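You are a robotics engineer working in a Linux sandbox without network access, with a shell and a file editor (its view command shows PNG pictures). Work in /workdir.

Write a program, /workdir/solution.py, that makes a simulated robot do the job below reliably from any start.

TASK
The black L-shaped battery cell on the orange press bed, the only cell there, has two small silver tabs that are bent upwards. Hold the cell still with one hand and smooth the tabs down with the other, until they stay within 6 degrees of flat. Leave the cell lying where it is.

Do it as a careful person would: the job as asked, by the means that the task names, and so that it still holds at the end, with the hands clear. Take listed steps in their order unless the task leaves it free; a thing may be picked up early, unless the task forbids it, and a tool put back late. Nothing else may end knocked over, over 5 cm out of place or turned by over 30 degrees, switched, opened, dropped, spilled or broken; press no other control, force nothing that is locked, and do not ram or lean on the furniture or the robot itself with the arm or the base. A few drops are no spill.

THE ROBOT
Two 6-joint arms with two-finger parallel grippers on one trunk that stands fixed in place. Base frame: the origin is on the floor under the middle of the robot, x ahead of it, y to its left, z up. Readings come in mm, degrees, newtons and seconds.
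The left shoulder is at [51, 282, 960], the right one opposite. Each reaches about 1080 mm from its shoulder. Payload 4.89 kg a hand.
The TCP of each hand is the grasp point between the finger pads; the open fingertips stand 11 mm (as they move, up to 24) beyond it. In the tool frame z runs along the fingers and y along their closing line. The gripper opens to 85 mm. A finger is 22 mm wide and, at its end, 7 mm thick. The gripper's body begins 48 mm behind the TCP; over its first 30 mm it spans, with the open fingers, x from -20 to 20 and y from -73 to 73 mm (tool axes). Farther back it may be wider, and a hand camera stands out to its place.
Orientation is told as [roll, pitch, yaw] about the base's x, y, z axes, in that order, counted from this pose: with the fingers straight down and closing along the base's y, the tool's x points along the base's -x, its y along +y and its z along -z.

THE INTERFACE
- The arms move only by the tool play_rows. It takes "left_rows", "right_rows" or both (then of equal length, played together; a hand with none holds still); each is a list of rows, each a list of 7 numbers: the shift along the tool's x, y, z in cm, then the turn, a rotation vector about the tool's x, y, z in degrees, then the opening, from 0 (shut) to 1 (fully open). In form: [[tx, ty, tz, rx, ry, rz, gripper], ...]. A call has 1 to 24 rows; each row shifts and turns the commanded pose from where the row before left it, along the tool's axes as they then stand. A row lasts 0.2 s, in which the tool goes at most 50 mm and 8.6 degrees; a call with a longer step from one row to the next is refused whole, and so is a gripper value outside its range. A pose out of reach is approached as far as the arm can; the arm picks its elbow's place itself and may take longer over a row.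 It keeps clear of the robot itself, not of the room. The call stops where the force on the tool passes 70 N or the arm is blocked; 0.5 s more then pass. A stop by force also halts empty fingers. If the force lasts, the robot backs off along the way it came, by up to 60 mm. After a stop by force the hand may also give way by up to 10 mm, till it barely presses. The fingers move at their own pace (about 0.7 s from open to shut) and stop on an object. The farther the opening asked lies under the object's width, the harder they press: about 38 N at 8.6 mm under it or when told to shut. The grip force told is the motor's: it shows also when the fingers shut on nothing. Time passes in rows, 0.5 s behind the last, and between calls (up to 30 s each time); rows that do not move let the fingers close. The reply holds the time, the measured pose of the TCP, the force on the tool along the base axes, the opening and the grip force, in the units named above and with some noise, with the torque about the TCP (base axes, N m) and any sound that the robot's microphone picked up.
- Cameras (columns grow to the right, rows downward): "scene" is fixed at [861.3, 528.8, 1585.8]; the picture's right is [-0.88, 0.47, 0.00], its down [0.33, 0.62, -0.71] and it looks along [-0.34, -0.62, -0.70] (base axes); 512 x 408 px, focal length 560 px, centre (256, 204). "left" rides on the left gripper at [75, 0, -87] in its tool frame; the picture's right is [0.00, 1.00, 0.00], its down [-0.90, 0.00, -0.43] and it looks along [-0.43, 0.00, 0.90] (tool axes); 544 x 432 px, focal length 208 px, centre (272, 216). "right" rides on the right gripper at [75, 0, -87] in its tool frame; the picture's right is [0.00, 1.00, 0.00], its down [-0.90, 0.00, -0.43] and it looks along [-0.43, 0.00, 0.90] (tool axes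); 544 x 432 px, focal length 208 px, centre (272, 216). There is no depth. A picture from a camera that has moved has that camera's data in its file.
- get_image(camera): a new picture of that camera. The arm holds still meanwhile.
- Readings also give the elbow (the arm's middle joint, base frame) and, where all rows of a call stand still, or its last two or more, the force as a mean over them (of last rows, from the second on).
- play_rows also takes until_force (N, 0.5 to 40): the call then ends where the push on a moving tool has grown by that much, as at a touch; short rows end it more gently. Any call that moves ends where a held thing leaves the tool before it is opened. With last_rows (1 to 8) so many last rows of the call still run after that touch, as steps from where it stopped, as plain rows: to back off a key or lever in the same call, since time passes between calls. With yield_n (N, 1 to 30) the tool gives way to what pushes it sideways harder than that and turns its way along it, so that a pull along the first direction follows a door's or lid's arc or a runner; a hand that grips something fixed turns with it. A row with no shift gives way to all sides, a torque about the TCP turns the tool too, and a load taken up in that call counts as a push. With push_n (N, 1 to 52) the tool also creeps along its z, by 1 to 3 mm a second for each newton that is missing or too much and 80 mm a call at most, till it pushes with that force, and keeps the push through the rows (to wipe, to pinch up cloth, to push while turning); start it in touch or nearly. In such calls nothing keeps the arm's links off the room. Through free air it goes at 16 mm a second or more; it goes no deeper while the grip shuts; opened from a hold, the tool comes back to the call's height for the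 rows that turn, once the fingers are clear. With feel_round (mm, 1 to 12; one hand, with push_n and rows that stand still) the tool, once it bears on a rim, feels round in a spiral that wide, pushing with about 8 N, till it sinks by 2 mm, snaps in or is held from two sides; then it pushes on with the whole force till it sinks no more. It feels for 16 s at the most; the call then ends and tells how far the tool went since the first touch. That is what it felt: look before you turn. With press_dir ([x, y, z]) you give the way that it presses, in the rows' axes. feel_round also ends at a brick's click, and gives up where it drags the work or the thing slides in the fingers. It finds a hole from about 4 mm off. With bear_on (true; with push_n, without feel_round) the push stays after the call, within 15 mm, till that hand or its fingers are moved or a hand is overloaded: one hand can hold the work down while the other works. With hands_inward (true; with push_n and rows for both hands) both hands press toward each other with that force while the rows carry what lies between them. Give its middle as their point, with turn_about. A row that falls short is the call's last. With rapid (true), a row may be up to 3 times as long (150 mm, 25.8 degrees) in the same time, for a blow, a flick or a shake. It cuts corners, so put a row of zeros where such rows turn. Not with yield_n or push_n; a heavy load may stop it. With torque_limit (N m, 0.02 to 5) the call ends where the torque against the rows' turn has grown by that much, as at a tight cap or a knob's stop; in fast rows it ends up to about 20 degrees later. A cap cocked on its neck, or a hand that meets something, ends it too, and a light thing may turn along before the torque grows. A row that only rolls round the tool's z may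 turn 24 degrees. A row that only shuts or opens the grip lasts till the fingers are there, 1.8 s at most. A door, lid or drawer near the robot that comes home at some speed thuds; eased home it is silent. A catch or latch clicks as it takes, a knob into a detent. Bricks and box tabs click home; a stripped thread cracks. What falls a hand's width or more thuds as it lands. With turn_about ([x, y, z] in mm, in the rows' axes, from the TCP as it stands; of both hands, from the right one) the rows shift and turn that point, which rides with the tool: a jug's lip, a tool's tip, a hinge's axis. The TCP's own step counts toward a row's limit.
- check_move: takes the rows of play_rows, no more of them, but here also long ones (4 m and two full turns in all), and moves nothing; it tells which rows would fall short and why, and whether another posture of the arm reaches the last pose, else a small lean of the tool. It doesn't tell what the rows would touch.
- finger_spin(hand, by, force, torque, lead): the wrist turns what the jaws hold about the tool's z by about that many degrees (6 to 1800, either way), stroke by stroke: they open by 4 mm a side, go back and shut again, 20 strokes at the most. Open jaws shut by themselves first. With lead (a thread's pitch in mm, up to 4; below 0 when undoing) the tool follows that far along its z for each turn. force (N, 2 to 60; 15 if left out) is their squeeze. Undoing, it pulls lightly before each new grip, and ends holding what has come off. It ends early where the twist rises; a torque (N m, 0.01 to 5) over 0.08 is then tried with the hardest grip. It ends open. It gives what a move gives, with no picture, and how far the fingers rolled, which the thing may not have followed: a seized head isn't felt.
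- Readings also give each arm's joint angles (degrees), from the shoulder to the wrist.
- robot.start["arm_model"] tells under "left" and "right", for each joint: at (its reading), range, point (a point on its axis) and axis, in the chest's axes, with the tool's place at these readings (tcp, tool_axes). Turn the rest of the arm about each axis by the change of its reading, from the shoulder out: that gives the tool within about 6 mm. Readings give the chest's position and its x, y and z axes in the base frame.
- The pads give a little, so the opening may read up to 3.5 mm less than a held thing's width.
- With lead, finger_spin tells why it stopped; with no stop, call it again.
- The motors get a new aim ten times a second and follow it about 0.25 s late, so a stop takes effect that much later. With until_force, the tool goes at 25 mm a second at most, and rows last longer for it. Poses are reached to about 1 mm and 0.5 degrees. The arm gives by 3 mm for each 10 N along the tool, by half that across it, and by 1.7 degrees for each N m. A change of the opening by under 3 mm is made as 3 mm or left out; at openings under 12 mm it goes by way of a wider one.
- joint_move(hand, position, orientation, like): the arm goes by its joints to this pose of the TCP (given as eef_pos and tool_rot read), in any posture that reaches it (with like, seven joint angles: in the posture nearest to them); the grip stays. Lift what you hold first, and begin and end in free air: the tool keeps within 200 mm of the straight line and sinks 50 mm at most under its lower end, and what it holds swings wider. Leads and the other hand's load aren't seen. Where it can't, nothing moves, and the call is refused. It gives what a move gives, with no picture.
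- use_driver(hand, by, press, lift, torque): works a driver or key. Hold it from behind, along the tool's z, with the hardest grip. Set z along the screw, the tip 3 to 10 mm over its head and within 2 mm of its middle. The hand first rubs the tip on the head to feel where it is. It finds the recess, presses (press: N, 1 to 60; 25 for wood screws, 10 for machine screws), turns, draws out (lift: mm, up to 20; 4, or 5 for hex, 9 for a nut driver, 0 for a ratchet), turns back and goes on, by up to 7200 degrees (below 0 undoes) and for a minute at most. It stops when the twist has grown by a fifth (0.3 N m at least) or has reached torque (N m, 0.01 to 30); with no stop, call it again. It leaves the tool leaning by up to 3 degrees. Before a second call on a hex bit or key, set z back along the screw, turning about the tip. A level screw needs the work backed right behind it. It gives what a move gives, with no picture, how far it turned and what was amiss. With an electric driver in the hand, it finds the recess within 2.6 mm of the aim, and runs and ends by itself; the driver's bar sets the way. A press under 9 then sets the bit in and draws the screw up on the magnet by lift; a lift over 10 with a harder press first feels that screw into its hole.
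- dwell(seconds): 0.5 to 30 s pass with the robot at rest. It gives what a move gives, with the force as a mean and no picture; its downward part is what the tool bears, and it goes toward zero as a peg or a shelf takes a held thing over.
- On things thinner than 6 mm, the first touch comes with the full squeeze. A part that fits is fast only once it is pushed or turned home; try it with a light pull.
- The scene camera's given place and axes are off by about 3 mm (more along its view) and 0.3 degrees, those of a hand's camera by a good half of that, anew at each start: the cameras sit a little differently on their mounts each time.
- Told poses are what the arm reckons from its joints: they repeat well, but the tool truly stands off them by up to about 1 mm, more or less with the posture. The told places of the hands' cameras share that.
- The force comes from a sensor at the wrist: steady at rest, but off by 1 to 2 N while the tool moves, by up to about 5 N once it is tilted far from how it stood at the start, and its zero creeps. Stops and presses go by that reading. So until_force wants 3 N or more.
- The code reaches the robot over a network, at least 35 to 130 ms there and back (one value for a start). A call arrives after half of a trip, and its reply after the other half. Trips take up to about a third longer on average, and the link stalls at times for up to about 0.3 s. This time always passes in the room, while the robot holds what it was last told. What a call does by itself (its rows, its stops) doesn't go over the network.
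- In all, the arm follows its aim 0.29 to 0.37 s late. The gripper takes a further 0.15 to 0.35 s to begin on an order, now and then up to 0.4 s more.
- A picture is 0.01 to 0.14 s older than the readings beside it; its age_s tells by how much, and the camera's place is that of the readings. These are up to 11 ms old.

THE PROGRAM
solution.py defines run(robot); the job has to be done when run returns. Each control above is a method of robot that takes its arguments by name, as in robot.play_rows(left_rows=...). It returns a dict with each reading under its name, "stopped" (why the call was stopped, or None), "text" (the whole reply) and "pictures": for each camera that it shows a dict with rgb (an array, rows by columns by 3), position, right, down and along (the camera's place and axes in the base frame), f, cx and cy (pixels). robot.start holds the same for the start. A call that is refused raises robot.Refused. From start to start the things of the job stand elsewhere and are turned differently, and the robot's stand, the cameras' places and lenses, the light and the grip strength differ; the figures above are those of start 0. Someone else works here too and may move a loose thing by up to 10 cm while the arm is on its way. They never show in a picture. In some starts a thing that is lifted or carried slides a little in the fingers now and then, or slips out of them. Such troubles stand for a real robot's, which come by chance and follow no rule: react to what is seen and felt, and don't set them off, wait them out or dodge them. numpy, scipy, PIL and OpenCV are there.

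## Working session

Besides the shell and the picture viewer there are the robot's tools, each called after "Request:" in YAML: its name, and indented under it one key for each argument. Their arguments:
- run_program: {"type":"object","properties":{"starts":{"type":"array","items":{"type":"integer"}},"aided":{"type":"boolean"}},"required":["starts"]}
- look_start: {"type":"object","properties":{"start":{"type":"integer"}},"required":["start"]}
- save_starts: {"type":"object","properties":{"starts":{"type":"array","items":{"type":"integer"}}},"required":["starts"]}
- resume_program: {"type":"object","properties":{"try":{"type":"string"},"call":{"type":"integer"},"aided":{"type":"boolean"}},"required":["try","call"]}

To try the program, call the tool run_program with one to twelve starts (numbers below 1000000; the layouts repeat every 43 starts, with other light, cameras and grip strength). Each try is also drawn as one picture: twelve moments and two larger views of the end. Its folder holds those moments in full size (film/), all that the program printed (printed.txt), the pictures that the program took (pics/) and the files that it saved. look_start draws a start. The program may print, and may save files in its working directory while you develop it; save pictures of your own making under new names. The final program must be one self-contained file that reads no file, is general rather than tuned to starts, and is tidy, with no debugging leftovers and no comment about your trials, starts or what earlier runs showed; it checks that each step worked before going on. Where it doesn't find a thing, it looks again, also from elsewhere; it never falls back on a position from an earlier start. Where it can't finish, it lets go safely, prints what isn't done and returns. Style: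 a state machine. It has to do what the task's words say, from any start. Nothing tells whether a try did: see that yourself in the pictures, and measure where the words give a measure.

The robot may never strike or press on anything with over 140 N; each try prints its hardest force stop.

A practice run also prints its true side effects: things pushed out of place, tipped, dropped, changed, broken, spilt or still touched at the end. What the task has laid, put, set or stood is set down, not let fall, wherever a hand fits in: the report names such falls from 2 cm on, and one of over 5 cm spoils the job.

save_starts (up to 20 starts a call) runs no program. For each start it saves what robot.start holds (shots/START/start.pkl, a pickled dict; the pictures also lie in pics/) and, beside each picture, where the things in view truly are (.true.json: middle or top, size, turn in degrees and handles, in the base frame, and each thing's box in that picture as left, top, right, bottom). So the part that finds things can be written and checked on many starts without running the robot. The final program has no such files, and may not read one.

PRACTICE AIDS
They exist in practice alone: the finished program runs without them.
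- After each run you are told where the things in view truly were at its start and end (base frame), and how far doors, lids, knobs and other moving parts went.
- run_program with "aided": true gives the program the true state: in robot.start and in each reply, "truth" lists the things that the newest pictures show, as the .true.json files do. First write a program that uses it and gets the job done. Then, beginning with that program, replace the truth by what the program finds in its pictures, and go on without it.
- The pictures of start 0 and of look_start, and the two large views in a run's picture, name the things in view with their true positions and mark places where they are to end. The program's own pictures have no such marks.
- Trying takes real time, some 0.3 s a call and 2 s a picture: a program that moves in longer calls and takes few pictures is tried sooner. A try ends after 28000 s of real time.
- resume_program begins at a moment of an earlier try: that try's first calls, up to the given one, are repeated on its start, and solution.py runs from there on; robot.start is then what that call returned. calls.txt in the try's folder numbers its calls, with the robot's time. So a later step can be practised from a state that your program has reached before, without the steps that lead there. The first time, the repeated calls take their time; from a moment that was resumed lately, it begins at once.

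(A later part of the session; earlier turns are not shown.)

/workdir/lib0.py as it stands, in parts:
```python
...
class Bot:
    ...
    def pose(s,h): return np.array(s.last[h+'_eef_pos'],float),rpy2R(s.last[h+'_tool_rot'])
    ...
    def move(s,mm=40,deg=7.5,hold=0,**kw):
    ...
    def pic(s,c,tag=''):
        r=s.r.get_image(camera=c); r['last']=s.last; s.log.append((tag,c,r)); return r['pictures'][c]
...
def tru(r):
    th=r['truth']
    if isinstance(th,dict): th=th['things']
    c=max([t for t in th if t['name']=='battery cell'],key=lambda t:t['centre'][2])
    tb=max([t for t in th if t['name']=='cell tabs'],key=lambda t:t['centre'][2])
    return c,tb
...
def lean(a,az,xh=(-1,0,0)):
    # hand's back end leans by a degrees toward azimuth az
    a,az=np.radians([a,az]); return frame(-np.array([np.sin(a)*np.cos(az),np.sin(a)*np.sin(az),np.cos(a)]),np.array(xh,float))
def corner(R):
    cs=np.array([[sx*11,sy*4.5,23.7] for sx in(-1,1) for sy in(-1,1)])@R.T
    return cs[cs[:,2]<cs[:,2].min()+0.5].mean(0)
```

Request:
run_program:
  starts: [0]
  aided: true

```text
start 0: the program ran to its end; ended at 159 s after 54 calls; force stops 0; side effects: none; picture: runs/012_start0/film.png
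truly, at the start (base frame, mm): battery cell middle [833.0, 80.0, 877.0], turned 175.0 degrees; cell tabs middle [799.0, 46.0, 878.0], turned to 18.0 degrees (shut 0.0, open 20.0); battery cell middle [730.0, 249.0, 862.0], turned -89.0 degrees; battery cell middle [727.0, 372.0, 862.0], turned -89.0 degrees; cell tabs middle [768.0, 219.0, 863.0], turned to 12.7 degrees (shut 0.0, open 20.0); cell tabs middle [764.0, 343.0, 863.0], turned to 17.4 degrees (shut 0.0, open 20.0); green press button middle [768.0, -60.0, 836.0], slid to -0.0 (shut 0.0, open 3.0); cell tray middle [826.0, 313.0, 861.0], turned -89.0 degrees; battery cell middle [826.0, 375.0, 862.0], turned -88.0 degrees; cell tray middle [826.0, 313.0, 852.0], turned -89.0 degrees; cell tray middle [826.0, 313.0, 842.0], turned -89.0 degrees
truly, at the end (base frame, mm): battery cell middle [834.0, 81.0, 877.0], turned 175.0 degrees; cell tabs middle [801.0, 46.0, 877.0], turned to 4.6 degrees (shut 0.0, open 20.0); green press button middle [768.0, -60.0, 836.0], slid to -0.0 (shut 0.0, open 3.0); press ram middle [929.0, 0.0, 931.0], slid to 0.0 (shut 0.0, open 10.0); cell tabs middle [768.0, 219.0, 863.0], turned to 12.7 degrees (shut 0.0, open 20.0); battery cell middle [730.0, 249.0, 862.0], turned -89.0 degrees; battery cell middle [928.0, 253.0, 862.0], turned -89.0 degrees; cell tray middle [826.0, 313.0, 861.0], turned -89.0 degrees; cell tray middle [826.0, 313.0, 852.0], turned -89.0 degrees; cell tray middle [826.0, 313.0, 842.0], turned -89.0 degrees; cell tray middle [826.0, 313.0, 833.0], turned -89.0 degrees; cell tray middle [826.0, 313.0, 823.0], turned -89.0 degrees; cell tray middle [826.0, 313.0, 814.0], turned -89.0 degrees; cell tray middle [826.0, 313.0, 804.0], turned -89.0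 degrees; battery cell middle [727.0, 372.0, 862.0], turned -89.0 degrees; cell tray middle [826.0, 313.0, 795.0], turned -89.0 degrees
truly, parts that move: cell tabs turns from 0 (shut) to 20 (open) degrees: 18 at the start, -4 to 18 on the way, 4.6 at the end; cell tabs turns from 0 (shut) to 20 (open) degrees: 12.7 at the start, 12.7 to 12.7 on the way, 12.7 at the end; cell tabs turns from 0 (shut) to 20 (open) degrees: 17.4 at the start, 17.4 to 17.4 on the way, 17.4 at the end; green press button slides from 0 (shut) to 3 (open) mm: -0 at the start, -0 to -0 on the way, -0 at the end; press ram slides from 0 (shut) to 10 (open) mm: 0 at the start, 0 to 0 on the way, 0 at the end; cell tabs turns from 0 (shut) to 20 (open) degrees: -4 at the start, -4 to 4.6 on the way, -4 at the end; cell tabs turns from 0 (shut) to 20 (open) degrees: 4.7 at the start, -4 to 4.7 on the way, 4.6 at the end; cell tabs turns from 0 (shut) to 20 (open) degrees: -4 at the start, -4 to 4.6 on the way, 4.6 at the end
z 3.5 878.9 hold 0 pressed 10.2 [-0.3, 0.2, -1.1] released 16.6 later 16.6
z 3.5 879.2 hold 5 pressed 12.4 [0.0, 0.1, -0.7] released 16.6 later 16.6
z 2.2 877.6 hold 0 pressed 2.8 [-0.6, -0.6, -1.1] released 10.5 later 10.5
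z 2.2 876.9 hold 0 pressed -2.4 [-0.9, 0.2, -0.9] released 5.6 later 5.6
z 2.2 877.3 hold 3 pressed -0.1 [-1.2, 1.0, -0.8] released 5.6 later 5.6
z 2.2 878.0 hold 10 pressed 4.6 [-0.5, 0.4, -1.0] released 5.5 later 5.5
z -1.5 875.9 hold 0 pressed -4.0 [-0.6, 0.9, 3.5] released 4.6 later 4.6
z -1.5 875.9 hold 0 pressed -4.0 [-2.0, -1.1, 3.3] released 4.6 later 4.6
z -1.5 876.1 hold 0 pressed -4.0 [-1.6, 0.3, 1.9] released 4.7 later 4.7
z -1.5 875.9 hold 2 pressed -4.0 [-1.7, 0.8, 4.7] released 4.7 later 4.7
z -1.5 875.9 hold 5 pressed -4.0 [-1.4, -1.0, 3.9] released 4.7 later 4.7
z -1.5 876.4 hold 20 pressed -4.0 [-1.0, 1.3, 2.6] released 4.6 later 4.6
z -4 875.9 hold 5 pressed -4.0 [-1.1, 1.1, 7.4] released 4.6 later 4.6
z -8 875.5 hold 5 pressed -4.0 [-4.6, -0.2, 14.3] released 4.6 later 4.6
4.6
```

```bash
cd /workdir; cat > e9.py <<'E'
def run(robot):
    b=Bot(robot)
    b.g={'left':0.,'right':0.}
    c,tb=tru(robot.start); C=np.array(c['centre']); C[2]=875; Rc=Rot.from_euler('z',c['yaw'],degrees=True).as_matrix()
    d=Rc[:,1]; az=np.degrees(np.arctan2(d[1],d[0])); h='right'; o='left'
    R=lean(30,az,d) if az<-80 or az>170 else lean(30,az if az>80 else 135,d)
    if 80<az<170: h,o=o,h
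    x=42
    if abs(c['yaw']+144)<2: R=lean(25,170,(-1,0.2,0)); R=lean(22,-150,(-0.87,-0.5,0)); x=20; R=lean(25,-54,(0.588,-.809,0))
    P=C+Rc@[x,39,0]-corner(R)
    b.move(**{o:(np.array([450,400 if o=='left' else -400,1100.]),lean(0,0)),h:(P+[-60,0,130],R)})
    b.move(**{h:(P+[0,0,14],R)}); b.pic(h)
    def now(): return tru(b.last)[1]['now']
    def press(z,s=0):
        b.move(**{h:(P+[0,0,z],R)},mm=3); a=now(); f=b.last[h+'_force']; p,Rm=b.pose(h)
        if s: b.move(**{h:(p+d*s,Rm)},mm=1)
        a2=now(); b.move(**{h:(P+d*s+[0,0,14],R)},mm=5); a1=now(); b.move(**{h:(P+[0,0,14],R)})
        print('z',z,(p+corner(Rm))[2].round(1),'stroke',s,'pressed',a,a2,f,'released',a1,tru(b.last)[0]['centre'])
    for z,s in ((3,0),(2,0),(-1,0),(-1,0),(-1,4),(-1,4),(-3,4)): press(z,s)
E
cat lib0.py e9.py > solution.py
```

```text
(no output)
```

Request:
run_program:
  starts: [36,13,32]
  aided: true

```text
start 36: the program ran to its end; ended at 38 s after 27 calls; force stops 0; side effects: none; picture: runs/013_start36/film.png
truly, at the start (base frame, mm): battery cell middle [755.0, 31.0, 877.0], turned -144.0 degrees; cell tabs middle [752.0, -17.0, 878.0], turned to 18.0 degrees (shut 0.0, open 20.0); battery cell middle [680.0, 249.0, 862.0], turned -89.0 degrees; cell tabs middle [718.0, 219.0, 863.0], turned to 12.7 degrees (shut 0.0, open 20.0); battery cell middle [677.0, 372.0, 862.0], turned -89.0 degrees; cell tray middle [776.0, 313.0, 861.0], turned -89.0 degrees; green press button middle [718.0, -60.0, 836.0], slid to -0.0 (shut 0.0, open 3.0); cell tray middle [776.0, 313.0, 852.0], turned -89.0 degrees; cell tray middle [776.0, 313.0, 842.0], turned -89.0 degrees; battery cell middle [776.0, 375.0, 862.0], turned -88.0 degrees; cell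 tray middle [776.0, 313.0, 833.0], turned -89.0 degrees; cell tray middle [776.0, 313.0, 823.0], turned -89.0 degrees; press power switch middle [698.0, -70.0, 789.0], turned to 22.0 degrees (shut -22.0, open 22.0); cell tabs middle [813.0, 345.0, 863.0], turned to 17.4 degrees (shut 0.0, open 20.0); cell tray middle [776.0, 313.0, 814.0], turned -89.0 degrees; counter reset button middle [721.0, -8.0, 836.0], slid to -0.0 (shut 0.0, open 2.0)
truly, at the end (base frame, mm): battery cell middle [756.0, 32.0, 877.0], turned -144.0 degrees; cell tabs middle [753.0, -16.0, 878.0], turned to 12.8 degrees (shut 0.0, open 20.0); counter reset button middle [721.0, -8.0, 836.0], slid to -0.0 (shut 0.0, open 2.0); green press button middle [718.0, -60.0, 836.0], slid to -0.0 (shut 0.0, open 3.0); press ram middle [879.0, 0.0, 931.0], slid to 0.0 (shut 0.0, open 10.0); press power switch middle [698.0, -70.0, 789.0], turned to 22.0 degrees (shut -22.0, open 22.0); cell tabs middle [718.0, 219.0, 863.0], turned to 12.7 degrees (shut 0.0, open 20.0); battery cell middle [680.0, 249.0, 862.0], turned -89.0 degrees; 4 mm hex key middle [837.0, -257.0, 762.0], turned 33.0 degrees; cell tabs middle [915.0, 223.0, 863.0], turned to 16.5 degrees (shut 0.0, open 20.0); battery cell middle [878.0, 253.0, 862.0], turned -89.0 degrees; battery cell middle [677.0, 372.0, 862.0], turned -89.0 degrees; cell tray middle [776.0, 313.0, 861.0], turned -89.0 degrees; cell tray middle [776.0, 313.0, 852.0], turned -89.0 degrees; cell tray middle [776.0, 313.0, 842.0], turned -89.0 degrees; cell tray middle [776.0, 313.0, 833.0], turned -89.0 degrees
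truly, parts that move: cell tabs turns from 0 (shut) to 20 (open) degrees: 18 at the start, 14.2 to 19.1 on the way, 19.1 at the end; cell tabs turns from 0 (shut) to 20 (open) degrees: 12.7 at the start, 12.7 to 12.7 on the way, 12.7 at the end; green press button slides from 0 (shut) to 3 (open) mm: -0 at the start, -0 to -0 on the way, -0 at the end; press power switch turns from -22 (shut) to 22 (open) degrees: 22 at the start, 22 to 22 on the way, 22 at the end; cell tabs turns from 0 (shut) to 20 (open) degrees: 17.4 at the start, 17.4 to 17.4 on the way, 17.4 at the end; counter reset button slides from 0 (shut) to 2 (open) mm: -0 at the start, -0 to -0 on the way, -0 at the end; press ram slides from 0 (shut) to 10 (open) mm: 0 at the start, 0 to 0 on the way, 0 at the end; cell tabs turns from 0 (shut) to 20 (open) degrees: 16.5 at the start, 16.5 to 16.5 on the way, 16.5 at the end
z 3 879.3 stroke 0 pressed 14.2 14.2 [0.9, 0.5, 2.4] released 19.1 [755.0, 31.0, 877.0]
z 2 877.8 stroke 0 pressed 9.0 9.0 [0.5, 0.9, 2.5] released 15.4 [756.0, 31.0, 877.0]
z -1 877.2 stroke 0 pressed 9.8 9.8 [-0.5, 0.5, 6.8] released 15.1 [756.0, 31.0, 877.0]
z -1 877.3 stroke 0 pressed 9.9 9.9 [0.8, 0.3, 6.1] released 14.4 [756.0, 31.0, 877.0]
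z -1 877.3 stroke 4 pressed 9.6 11.0 [-0.4, -0.2, 6.1] released 15.0 [756.0, 31.0, 877.0]
z -1 877.7 stroke 4 pressed 8.9 9.9 [-2.4, 0.3, 5.9] released 14.9 [757.0, 31.0, 877.0]
z -3 877.4 stroke 4 pressed 9.1 10.7 [-4.2, -2.5, 6.8] released 12.8 [756.0, 32.0, 877.0]

start 13: the program ran to its end; ended at 40 s after 27 calls; force stops 0; side effects: none; picture: runs/013_start13/film.png
truly, at the start (base frame, mm): battery cell middle [766.0, -15.0, 877.0], turned 139.0 degrees; cell tabs middle [718.0, -23.0, 878.0], turned to 18.0 degrees (shut 0.0, open 20.0); battery cell middle [680.0, 199.0, 862.0], turned -89.0 degrees; cell tabs middle [718.0, 169.0, 863.0], turned to 12.7 degrees (shut 0.0, open 20.0); battery cell middle [677.0, 322.0, 862.0], turned -89.0 degrees; cell tabs middle [714.0, 293.0, 863.0], turned to 17.4 degrees (shut 0.0, open 20.0); cell tray middle [776.0, 263.0, 861.0], turned -89.0 degrees; cell tray middle [776.0, 263.0, 852.0], turned -89.0 degrees; battery cell middle [776.0, 325.0, 862.0], turned -88.0 degrees; cell tray middle [776.0, 263.0, 842.0], turned -89.0 degrees; cell tray middle [776.0, 263.0, 833.0], turned -89.0 degrees; cell tabs middle [813.0, 295.0, 863.0], turned to 17.4 degrees (shut 0.0, open 20.0); green press button middle [718.0, -110.0, 836.0], slid to -0.0 (shut 0.0, open 3.0); cell tray middle [776.0, 263.0, 823.0], turned -89.0 degrees; cell tray middle [776.0, 263.0, 814.0], turned -89.0 degrees; cell tray middle [776.0, 263.0, 804.0], turned -89.0 degrees
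truly, at the end (base frame, mm): battery cell middle [761.0, -15.0, 877.0], turned 144.0 degrees; cell tabs middle [714.0, -28.0, 877.0], turned to 4.6 degrees (shut 0.0, open 20.0); counter reset button middle [721.0, -58.0, 836.0], slid to -0.0 (shut 0.0, open 2.0); green press button middle [718.0, -110.0, 836.0], slid to -0.0 (shut 0.0, open 3.0); press power switch middle [698.0, -120.0, 789.0], turned to 22.0 degrees (shut -22.0, open 22.0); press ram middle [879.0, -50.0, 931.0], slid to 0.0 (shut 0.0, open 10.0); cell tabs middle [718.0, 169.0, 863.0], turned to 12.7 degrees (shut 0.0, open 20.0); battery cell middle [680.0, 199.0, 862.0], turned -89.0 degrees; battery cell middle [878.0, 203.0, 862.0], turned -89.0 degrees; cell tabs middle [915.0, 173.0, 863.0], turned to 16.5 degrees (shut 0.0, open 20.0); cell tray middle [776.0, 263.0, 861.0], turned -89.0 degrees; cell tray middle [776.0, 263.0, 852.0], turned -89.0 degrees; cell tray middle [776.0, 263.0, 842.0], turned -89.0 degrees; cell tray middle [776.0, 263.0, 833.0], turned -89.0 degrees; cell tray middle [776.0, 263.0, 823.0], turned -89.0 degrees; cell tray middle [776.0, 263.0, 814.0], turned -89.0 degrees
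truly, parts that move: cell tabs turns from 0 (shut) to 20 (open) degrees: 18 at the start, -4 to 18 on the way, -4 at the end; cell tabs turns from 0 (shut) to 20 (open) degrees: 12.7 at the start, 12.7 to 12.7 on the way, 12.7 at the end; cell tabs turns from 0 (shut) to 20 (open) degrees: 17.4 at the start, 17.4 to 17.4 on the way, 17.4 at the end; cell tabs turns from 0 (shut) to 20 (open) degrees: 17.4 at the start, 17.4 to 17.4 on the way, 17.4 at the end; green press button slides from 0 (shut) to 3 (open) mm: -0 at the start, -0 to -0 on the way, -0 at the end; counter reset button slides from 0 (shut) to 2 (open) mm: -0 at the start, -0 to -0 on the way, -0 at the end; press ram slides from 0 (shut) to 10 (open) mm: 0 at the start, 0 to 0 on the way, 0 at the end; cell tabs turns from 0 (shut) to 20 (open) degrees: 16.5 at the start, 16.5 to 16.5 on the way, 16.5 at the end
z 3 877.5 stroke 0 pressed 1.8 1.8 [1.0, -1.1, -0.4] released 10.3 [766.0, -15.0, 877.0]
z 2 877.0 stroke 0 pressed -0.0 -0.0 [0.7, -1.4, -0.1] released 7.0 [766.0, -15.0, 877.0]
z -1 876.0 stroke 0 pressed -4.0 -4.0 [0.9, -1.0, 3.1] released 4.7 [766.0, -15.0, 877.0]
z -1 876.0 stroke 0 pressed -4.0 -4.0 [1.2, -1.3, 3.3] released 4.7 [766.0, -15.0, 877.0]
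z -1 876.0 stroke 4 pressed -4.0 -4.0 [-0.1, -1.2, 3.9] released 4.6 [763.0, -15.0, 877.0]
z -1 876.3 stroke 4 pressed -4.0 -4.0 [1.0, -1.1, 3.1] released 4.6 [761.0, -15.0, 877.0]
z -3 876.4 stroke 4 pressed -4.0 -4.0 [-0.3, -0.8, 8.2] released 4.6 [761.0, -15.0, 877.0]

start 32: the program ran to its end; ended at 36 s after 27 calls; force stops 0; side effects: none; picture: runs/013_start32/film.png
truly, at the start (base frame, mm): battery cell middle [443.0, 19.0, 877.0], turned 88.0 degrees; cell tabs middle [407.0, 51.0, 878.0], turned to 18.0 degrees (shut 0.0, open 20.0); press ram middle [579.0, -50.0, 931.0], slid to 0.0 (shut 0.0, open 10.0); cell tabs middle [612.0, 297.0, 863.0], turned to 17.4 degrees (shut 0.0, open 20.0); battery cell middle [574.0, 327.0, 862.0], turned -89.0 degrees; desk fan vanes middle [813.0, -105.0, 1075.0], turned to 0.0 degrees (shut 0.0, open 180.0); cell tabs middle [513.0, 295.0, 863.0], turned to 17.4 degrees (shut 0.0, open 20.0); battery cell middle [578.0, 203.0, 862.0], turned -89.0 degrees; cell tray middle [476.0, 263.0, 861.0], turned -89.0 degrees; cell tabs middle [615.0, 173.0, 863.0], turned to 16.5 degrees (shut 0.0, open 20.0); battery cell middle [476.0, 325.0, 862.0], turned -88.0 degrees; cell tray middle [476.0, 263.0, 852.0], turned -89.0 degrees; cell tray middle [476.0, 263.0, 842.0], turned -89.0 degrees; desk fan speed dial middle [785.0, -105.0, 857.0], turned to 0.0 degrees (shut 0.0, open 120.0); cell tabs middle [414.0, 293.0, 863.0], turned to 17.4 degrees (shut 0.0, open 20.0); cell tray middle [476.0, 263.0, 833.0], turned -89.0 degrees
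truly, at the end (base frame, mm): battery cell middle [443.0, 20.0, 877.0], turned 89.0 degrees; cell tabs middle [406.0, 51.0, 877.0], turned to 4.6 degrees (shut 0.0, open 20.0); cell tabs middle [418.0, 169.0, 863.0], turned to 12.7 degrees (shut 0.0, open 20.0); battery cell middle [380.0, 199.0, 862.0], turned -89.0 degrees; counter reset button middle [421.0, -58.0, 836.0], slid to -0.0 (shut 0.0, open 2.0); green press button middle [418.0, -110.0, 836.0], slid to -0.0 (shut 0.0, open 3.0); press ram middle [579.0, -50.0, 931.0], slid to 0.0 (shut 0.0, open 10.0); press power switch middle [398.0, -120.0, 789.0], turned to 22.0 degrees (shut -22.0, open 22.0); battery cell middle [578.0, 203.0, 862.0], turned -89.0 degrees; cell tray middle [476.0, 263.0, 861.0], turned -89.0 degrees; cell tray middle [476.0, 263.0, 852.0], turned -89.0 degrees; cell tray middle [476.0, 263.0, 842.0], turned -89.0 degrees; cell tray middle [476.0, 263.0, 833.0], turned -89.0 degrees; cell tray middle [476.0, 263.0, 823.0], turned -89.0 degrees; cell tabs middle [414.0, 293.0, 863.0], turned to 17.4 degrees (shut 0.0, open 20.0); cell tray middle [476.0, 263.0, 814.0], turned -89.0 degrees
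truly, parts that move: cell tabs turns from 0 (shut) to 20 (open) degrees: 18 at the start, -4 to 18 on the way, 4.6 at the end; press ram slides from 0 (shut) to 10 (open) mm: 0 at the start, 0 to 0 on the way, 0 at the end; cell tabs turns from 0 (shut) to 20 (open) degrees: 17.4 at the start, 17.4 to 17.4 on the way, 17.4 at the end; desk fan vanes turns from 0 (shut) to 180 (open) degrees: 0 at the start, 0 to 0 on the way, 0 at the end; cell tabs turns from 0 (shut) to 20 (open) degrees: 17.4 at the start, 17.4 to 17.4 on the way, 17.4 at the end; cell tabs turns from 0 (shut) to 20 (open) degrees: 16.5 at the start, 16.5 to 16.5 on the way, 16.5 at the end; desk fan speed dial turns from 0 (shut) to 120 (open) degrees: 0 at the start, 0 to 0 on the way, 0 at the end; cell tabs turns from 0 (shut) to 20 (open) degrees: 17.4 at the start, 17.4 to 17.4 on the way, 17.4 at the end
z 3 878.5 stroke 0 pressed 12.0 12.0 [-0.9, -1.9, -1.3] released 16.6 [443.0, 19.0, 877.0]
z 2 876.1 stroke 0 pressed -2.8 -2.8 [-0.5, -1.7, -1.3] released 5.3 [443.0, 19.0, 877.0]
z -1 875.6 stroke 0 pressed -4.0 -4.0 [-1.0, -2.3, 1.7] released 4.8 [443.0, 19.0, 877.0]
z -1 874.9 stroke 0 pressed -4.0 -4.0 [-0.5, -1.5, 0.8] released 4.6 [443.0, 19.0, 877.0]
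z -1 875.0 stroke 4 pressed -4.0 -4.0 [-1.5, -1.8, 1.0] released 4.6 [443.0, 20.0, 877.0]
z -1 875.0 stroke 4 pressed -4.0 -4.0 [-0.8, -1.6, 0.5] released 4.6 [443.0, 20.0, 877.0]
z -3 874.6 stroke 4 pressed -4.0 -4.0 [-1.7, -2.3, 4.8] released 4.6 [443.0, 20.0, 877.0]
```

```bash
cd /workdir; ls; ls src; wc -l src/*; cat src/a_geom.py
```

```text
beds.pkl
dev.py
e1.py
e2.py
e3.py
e4.py
e5.py
e6.py
e7.py
e8.py
e9.py
lib0.py
m1.py
m2.py
m3.py
m4.py
m5.py
pics
rect.py
runs
sheet.py
shots
solution.py
src
start0
t1.py
t2.py
t3.py
tab.py
v
vl.py
zoom.py
a_geom.py
b_vision.py
c_plan.py
  186 src/a_geom.py
  197 src/b_vision.py
  158 src/c_plan.py
  541 total
"""Smooth down the tabs of the L-shaped cell on the orange press bed.

One hand pins the cell to the bed with its shut fingertips. The other strokes
each tab from root to tip against the bed. Units are mm, degrees and newtons.
"""
import itertools
from dataclasses import dataclass, replace

import cv2
import numpy as np
from scipy.ndimage import map_coordinates
from scipy.optimize import least_squares
from scipy.spatial.distance import cdist
from scipy.spatial.transform import Rotation

HANDS = ("left", "right")
UP = np.array([0.0, 0.0, 1.0])

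# The press in the bed's frame: origin in the middle of the bed's top, x toward the ram.
BED_HALF = np.array([68.0, 118.0])
BED_OUTLINE = BED_HALF * np.array([[-1, -1], [1, -1], [1, 1], [-1, 1]])
BED_THICKNESS = 8.0
FENCE = np.array([[-48.0, -64.0, -5.0], [70.0, -21.0, 13.0]])
PRESS = np.array([
    [[77.0, -126.0, -150.0], [170.0, 126.0, 128.0]],       # frame and blade
    [[71.0, -110.0, 25.0], [80.0, 110.0, 104.0]],          # screw heads on its front
    [[88.0, -35.0, 120.0], [170.0, 70.0, 170.0]],          # air cylinder
    [[150.0, -2000.0, -500.0], [2000.0, 2000.0, 2000.0]],  # hose, fan, post and shelf
])

# The cell in its own frame: origin under the middle of its bounding box, tabs along y.
CELL_OUTLINE = np.array([[-49.0, -30.5], [49.0, -30.5], [49.0, 30.5],
                         [11.5, 30.5], [11.5, 5.5], [-49.0, 5.5]])
CELL_THICKNESS = 4.0
TAB_X = (20.0, 42.0)
TAB_ROOT_Y, TAB_ROOT_Z, TAB_LENGTH, TAB_WIDTH = 30.5, 1.0, 13.5, 8.0

# The shut hand in the tool frame: the fingertips' end face, and covering balls (x, y, z, r).
TIP = np.array([11.0, 4.5, 23.7])
HAND_BALLS = np.array([
    [0, 0, 14, 14], [0, 0, 0, 17], [0, 0, -18, 21], [0, 0, -45, 26],
    [0, 20, -26, 18], [0, 33, -41, 20], [0, 46, -57, 21], [0, 20, -72, 28],
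    [0, -20, -26, 18], [0, -33, -41, 20], [0, -46, -57, 21], [0, -20, -72, 28],
    [0, 0, -112, 44], [0, 0, -142, 43], [0, 0, -175, 43], [0, 0, -210, 43],
    [-42, 0, -100, 28], [52, 0, -113, 14], [79, 0, -95, 27]], float)
FINGER_BALLS, CAMERA_BALLS = 2, 2


# ---------------------------------------------------------------- geometry

def unit(v):
    return np.asarray(v, float) / np.linalg.norm(v)


def about(axis, degrees):
    return Rotation.from_euler(axis, degrees, degrees=True).as_matrix()


def leaning(lean, azimuth, spin):
    """Tool axes with the wrist leaning toward an azimuth; at spin 0 the camera is on that side."""
    return about("z", azimuth) @ about("y", 180.0 + lean) @ about("z", 180.0 + spin)


def lowest_point(axes):
    """Where the tilted fingertips meet a level surface, from the TCP, along the base's axes."""
    side = np.clip(-axes[2, :2] / 0.08, -1.0, 1.0)
    return axes @ (TIP * np.append(side, 1.0))


@dataclass(frozen=True)
class Pose:
    """A tool's place and axes."""
    at: np.ndarray
    axes: np.ndarray

    def shifted(self, by):
        return Pose(self.at + by, self.axes)

    def turn_to(self, other):
        return Rotation.from_matrix(self.axes.T @ other.axes).as_rotvec(degrees=True)

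    def toward(self, other, share):
        turn = Rotation.from_rotvec(self.turn_to(other) * share, degrees=True).as_matrix()
        return Pose(self.at + share * (other.at - self.at), self.axes @ turn)

    @property
    def tip(self):
        return self.at + lowest_point(self.axes)


def tip_at(point, axes):
    return Pose(point - lowest_point(axes), axes)


@dataclass(frozen=True)
class Place:
    """The frame of a thing that lies level."""
    x: float
    y: float
    z: float
    yaw: float

    @property
    def origin(self):
        return np.array([self.x, self.y, self.z])

    @property
    def axes(self):
        c, s = np.cos(np.radians(self.yaw)), np.sin(np.radians(self.yaw))
        return np.array([[c, -s, 0.0], [s, c, 0.0], [0.0, 0.0, 1.0]])

    def world(self, points):
        return np.asarray(points, float) @ self.axes.T + self.origin

    def local(self, points):
        return (np.asarray(points, float) - self.origin) @ self.axes

    def distance_to(self, other):
        """The largest level distance between matching corners of two placings of the cell."""
        corners = with_height(CELL_OUTLINE, 0.0)
        return np.linalg.norm((self.world(corners) - other.world(corners))[:, :2], axis=1).max()


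def with_height(points, z):
    points = np.asarray(points, float)
    return np.concatenate([points, np.broadcast_to(z, points.shape[:-1])[..., None]], axis=-1)


def box_distance(points, box):
    outside = np.maximum(box[0] - points, points - box[1])
    return np.linalg.norm(np.maximum(outside, 0.0), axis=-1) + np.minimum(outside.max(-1), 0.0)


def on_bed(bed, points, margin=0.0):
    return (np.abs(bed.local(points)[..., :2]) < BED_HALF - margin).all(-1)


class Arm:
    """One arm's kinematics, for many poses at once."""

    def __init__(self, start, hand):
        model = start["arm_model"][hand]
        self.joints = [k for k, (low, high) in enumerate(model["range"]) if high > low]
        chest_axes, chest = np.array(start["chest axes"]), np.array(start["chest position"])
        self.rest, self.range = (np.array(model[k])[self.joints] for k in ("at", "range"))
        self.points = np.array(model["point"])[self.joints] @ chest_axes + chest
        self.axes = np.array([unit(model["axis"][k]) for k in self.joints]) @ chest_axes
        self.tcp = np.array(model["tcp"]) @ chest_axes + chest
        self.tool = (np.array(model["tool_axes"]) @ chest_axes).T

    def forward(self, angles):
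        """The joints' points and axes, the TCP and the tool axes for each row of angles."""
        turn, shift = np.tile(np.eye(3), (len(angles), 1, 1)), np.zeros((len(angles), 3))
        points, axes = [], []
        for point, axis, change in zip(self.points, self.axes, (angles - self.rest).T):
            points.append(turn @ point + shift)
            axes.append(turn @ axis)
            turn = turn @ Rotation.from_rotvec(np.outer(change, axis), degrees=True).as_matrix()
            shift = points[-1] - turn @ point
        return np.stack(points, 1), np.stack(axes, 1), turn @ self.tcp + shift, turn @ self.tool

    def solve(self, poses):
        """Which poses are in easy reach, and the balls that cover hand and forearm there."""
        at, tool = np.array([p.at for p in poses]), np.array([p.axes for p in poses])
        angles = np.tile(self.rest, (len(poses), 1))
        for _ in range(18):
            points, axes, tcp, reached = self.forward(angles)
            twist = Rotation.from_matrix(tool @ reached.transpose(0, 2, 1)).as_rotvec()
            error = np.hstack([(at - tcp) / 300.0, twist])
            jacobian = np.dstack([np.cross(axes, tcp[:, None] - points) / 300.0, axes])
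            normal = jacobian @ jacobian.transpose(0, 2, 1) + 1e-3 * np.eye(len(self.rest))
            step = np.degrees(np.linalg.solve(normal, jacobian @ error[..., None])[..., 0])
            angles += step / np.maximum(1.0, np.abs(step).max(1, keepdims=True) / 20.0)
        room = np.minimum(angles - self.range[:, 0], self.range[:, 1] - angles).min(1)
        wrist_bend = np.linalg.norm(np.cross(axes[:, 3], axes[:, 5]), axis=1)
        easy = (np.abs(error).max(1) < 3e-3) & (room > 10.0) & (wrist_bend > 0.3)
        hand = at[:, None] + HAND_BALLS[:, :3] @ tool.transpose(0, 2, 1)
        elbow, wrist1, wrist2 = points[:, 2], points[:, 3], points[:, 4]
        wrist3 = at - 242.0 * tool[:, :, 2]
        links = np.stack([wrist3, (wrist2 + wrist3) / 2, wrist2, (wrist1 + wrist2) / 2, wrist1,
                          0.8 * wrist1 + 0.2 * elbow, 0.6 * wrist1 + 0.4 * elbow], 1)
        return easy, np.concatenate([hand, links], 1)


BALL_RADII = np.append(HAND_BALLS[:, 3], [62.0, 50.0, 62.0, 50.0, 62.0, 50.0, 50.0])
```

```bash
cd /workdir; cat src/b_vision.py
```

```text
# ---------------------------------------------------------------- vision

class View:
    """A picture, its camera, and the hands that may hide things in it."""

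    def __init__(self, picture, camera, poses):
        self.position = np.array(picture["position"], float)
        self.axes = np.array([picture[k] for k in ("right", "down", "along")], float)
        self.focal, self.centre = picture["f"], np.array([picture["cx"], picture["cy"]]) - 0.5
        red, green, blue = np.moveaxis(picture["rgb"].astype(np.float32), -1, 0)
        self.warmth = red - blue
        scale = red + 10.0
        self.orange = (np.clip(((red - green) / scale - 0.17) / 0.1, 0, 1)
                       * np.clip(((green - blue) / scale - 0.02) / 0.05, 0, 1)
                       * np.clip((red - 45.0) / 30.0, 0, 1))
        self.balls = []
        for hand, pose in poses.items():
            balls = HAND_BALLS[:-CAMERA_BALLS] if hand == camera else HAND_BALLS
            self.balls += [(pose.at + pose.axes @ ball[:3], ball[3]) for ball in balls]

    def project(self, points):
        local = (points - self.position) @ self.axes.T
        return self.centre + self.focal * local[..., :2] / np.maximum(local[..., 2:], 1e-3)

    def shows(self, points):
        pixels = self.project(points)
        shown = ((pixels > 4) & (pixels < np.array(self.warmth.shape[::-1]) - 5)).all(-1)
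        rays = points - self.position
        length = np.linalg.norm(rays, axis=-1)
        for centre, radius in self.balls:
            offset = centre - self.position
            along = rays @ offset / length
            shown &= (along < 0) | (along > length) | (offset @ offset - along ** 2 > radius ** 2)
        return shown

    @staticmethod
    def sample(image, pixels):
        return map_coordinates(image, [pixels[..., 1], pixels[..., 0]], order=1)

    def orange_at(self, points):
        """How orange the points look, and whether they can be seen."""
        shown = self.shows(points)
        return self.sample(self.orange, self.project(points)) * shown, shown


def level_grid(xs, ys, z):
    return with_height(np.stack(np.meshgrid(xs, ys, indexing="ij"), -1), z)


def stencil(outline, yaw, step, ring):
    """Masks of a turned outline and of a ring round it, on a level grid."""
    reach = int(np.ceil((np.linalg.norm(outline, axis=1).max() + ring) / step))
    corners = (outline @ about("z", yaw)[:2, :2].T)[:, ::-1] / step + reach
    inside = np.zeros((2 * reach + 1,) * 2, np.uint8)
    cv2.fillPoly(inside, [np.round(corners * 16).astype(np.int32)], 1, shift=4)
    grown = cv2.dilate(inside, np.ones((2 * int(round(ring / step)) + 1,) * 2, np.uint8))
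    return inside.astype(np.float32), (grown - inside).astype(np.float32)


def correlate(image, kernel):
    return cv2.filter2D(image.astype(np.float32), -1, kernel, borderType=cv2.BORDER_CONSTANT)


def search_bed(views):
    """Roughly where an orange plate of the bed's size lies, and how well the views agree on it."""
    step = 8.0
    xs, ys = np.arange(150.0, 1250.0, step), np.arange(-700.0, 700.0, step)
    kernels = {}
    for yaw in (-24.0, -12.0, 0.0, 12.0, 24.0):
        inside, ring = stencil(BED_OUTLINE, yaw, step, 32.0)
        kernels[yaw] = (inside - ring) / inside.sum()
    best = (-np.inf, None)
    for z in np.arange(660.0, 1020.0, 12.0):
        grid = level_grid(xs, ys, z)
        maps = [view.sample(view.orange, view.project(grid)) for view in views]
        for yaw, kernel in kernels.items():
            scores = np.array([np.maximum(correlate(m, kernel), 0.0) for m in maps])
            agreement = np.sqrt(scores).sum(0) ** 2 - scores.sum(0)
            i, j = np.unravel_index(agreement.argmax(), agreement.shape)
            if agreement[i, j] > best[0]:
                best = (agreement[i, j], Place(xs[i], ys[j], z, yaw))
    return best[1], best[0]


def search_cell(views, bed):
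    """Roughly where an L of the cell's size covers the bed's orange, and how well it fits."""
    step = 2.0
    xs, ys = (np.arange(-half - 30.0, half + 30.0, step) for half in BED_HALF)
    grid = level_grid(xs, ys, CELL_THICKNESS / 2)
    points = bed.world(grid)
    orange, shown = (sum(layers) for layers in zip(*(view.orange_at(points) for view in views)))
    telling = on_bed(bed, points, 2.0) & (box_distance(grid, FENCE) > 0) & (shown > 0)
    covered = (1.0 - 2.0 * orange / np.maximum(shown, 1)) * telling
    best = (-np.inf, None)
    for yaw in np.arange(0.0, 360.0, 4.0):
        inside, ring = stencil(CELL_OUTLINE, yaw, step, 8.0)
        score = correlate(covered, (inside - ring) / (inside + ring).sum())
        i, j = np.unravel_index(score.argmax(), score.shape)
        if score[i, j] > best[0]:
            best = (score[i, j], Place(*bed.world([xs[i], ys[j], 0.0]), bed.yaw + yaw))
    return best[1], best[0]


def outline_samples(outline, spacing, skip):
    """Points along a counter-clockwise outline, clear of its corners, with outward normals."""
    points, normals = [], []
    for a, b in zip(outline, np.roll(outline, -1, 0)):
        length, along = np.linalg.norm(b - a), unit(b - a)
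        for s in np.linspace(skip, length - skip, max(2, int((length - 2 * skip) / spacing) + 1)):
            points.append(a + s * along)
            normals.append([along[1], -along[0], 0.0])
    return np.array(points), np.array(normals)


def find_edges(view, points, normals, reach):
    """Near each point, the edge where the picture turns orange along the normal.

    Gives the edges' pixels, their normals in the picture and which ones were found.
    """
    pixels = view.project(points)
    along = view.project(points + np.cross(UP, normals)) - pixels
    across = along[:, ::-1] * [1, -1] / np.linalg.norm(along, axis=1, keepdims=True)
    across *= np.sign(((view.project(points + normals) - pixels) * across).sum(1))[:, None]
    offsets = np.arange(-reach - 2.0, reach + 2.01, 0.25)
    lines = pixels[:, None] + offsets[:, None] * across[:, None]
    profile = view.sample(view.warmth, lines)
    rise = profile[:, 8:] - profile[:, :-8]
    peak = np.clip(rise.argmax(1), 4, rise.shape[1] - 5)
    rows = np.arange(len(points))
    window = peak[:, None] + np.arange(-4, 5)
    weight = np.maximum(rise[rows[:, None], window] - 0.6 * rise[rows, peak, None], 1e-6)
    offset = (weight * offsets[window + 4]).sum(1) / weight.sum(1)
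    orange_beyond = view.sample(view.orange, pixels + (offset + 2.0)[:, None] * across) > 0.4
    found = (rise[rows, peak] > 22.0) & (peak == rise.argmax(1)) & orange_beyond
    return pixels + offset[:, None] * across, across, found


def fit_edges(views, model, guess, spread, reaches):
    """Fit a model to the edges in the views.

    model(view, values) gives edge points, normals toward the orange, and which points to use.
    spread is how far each value is expected to lie from its guess. Gives the values, the share
    of the visible edge points that agree with them, and how many points those are.
    """
    values = guess = np.array(guess, float)
    for reach in reaches:
        matches, expected = [], 0
        for view in views:
            points, normals, usable = model(view, values)
            edges, across, found = find_edges(view, points, normals, reach)
            usable = usable & view.shows(points)
            expected += usable.sum()
            matches.append((view, edges, across, usable & found))

        def misses(trial):
            return np.concatenate([((view.project(model(view, trial)[0]) - edges) * across).sum(1)[use]
                                   for view, edges, across, use in matches])

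        values = least_squares(lambda trial: np.append(misses(trial), 0.5 * (trial - guess) / spread),
                               values, loss="cauchy", f_scale=reach / 4.0, max_nfev=20).x
    agreeing = int((np.abs(misses(values)) < 1.0).sum())
    return values, agreeing / max(expected, 1), agreeing


def slab_silhouette(view, place, samples, bottom, top):
    """A flat thing's outline as a camera sees it: the lower edge of near sides, else the upper."""
    points, normals = samples
    near = ((place.local(view.position)[:2] - points) * normals[:, :2]).sum(1) > 0
    return place.world(with_height(points, np.where(near, bottom, top))), normals @ place.axes.T


def fit_bed(views, guess):
    samples = outline_samples(BED_OUTLINE, 5.0, 6.0)

    def model(view, values):
        points, normals = slab_silhouette(view, Place(*values), samples, -BED_THICKNESS, 0.0)
        return points, -normals, np.ones(len(points), bool)

    values, share, _ = fit_edges(views, model, [*guess.origin, guess.yaw],
                                 np.array([30.0, 30.0, 30.0, 10.0]), (16, 10, 5, 3, 2))
    return Place(*values), share


def fit_cell(views, bed, guess, height_spread):
    samples = outline_samples(CELL_OUTLINE, 2.0, 3.0)
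    x, y = samples[0].T
    at_tab = (y > TAB_ROOT_Y - 1) & (np.abs(x[:, None] - TAB_X).min(1) < TAB_WIDTH / 2 + 2)

    def model(view, values):
        points, normals = slab_silhouette(view, Place(*values), samples, 0.5, CELL_THICKNESS - 0.5)
        return points, normals, ~at_tab & on_bed(bed, points + 4.0 * normals)

    values, share, count = fit_edges(views, model, [*guess.origin, guess.yaw],
                                     np.array([10.0, 10.0, height_spread, 10.0]), (8, 4, 2, 2))
    return Place(*values), share if count >= 25 else 0.0
```

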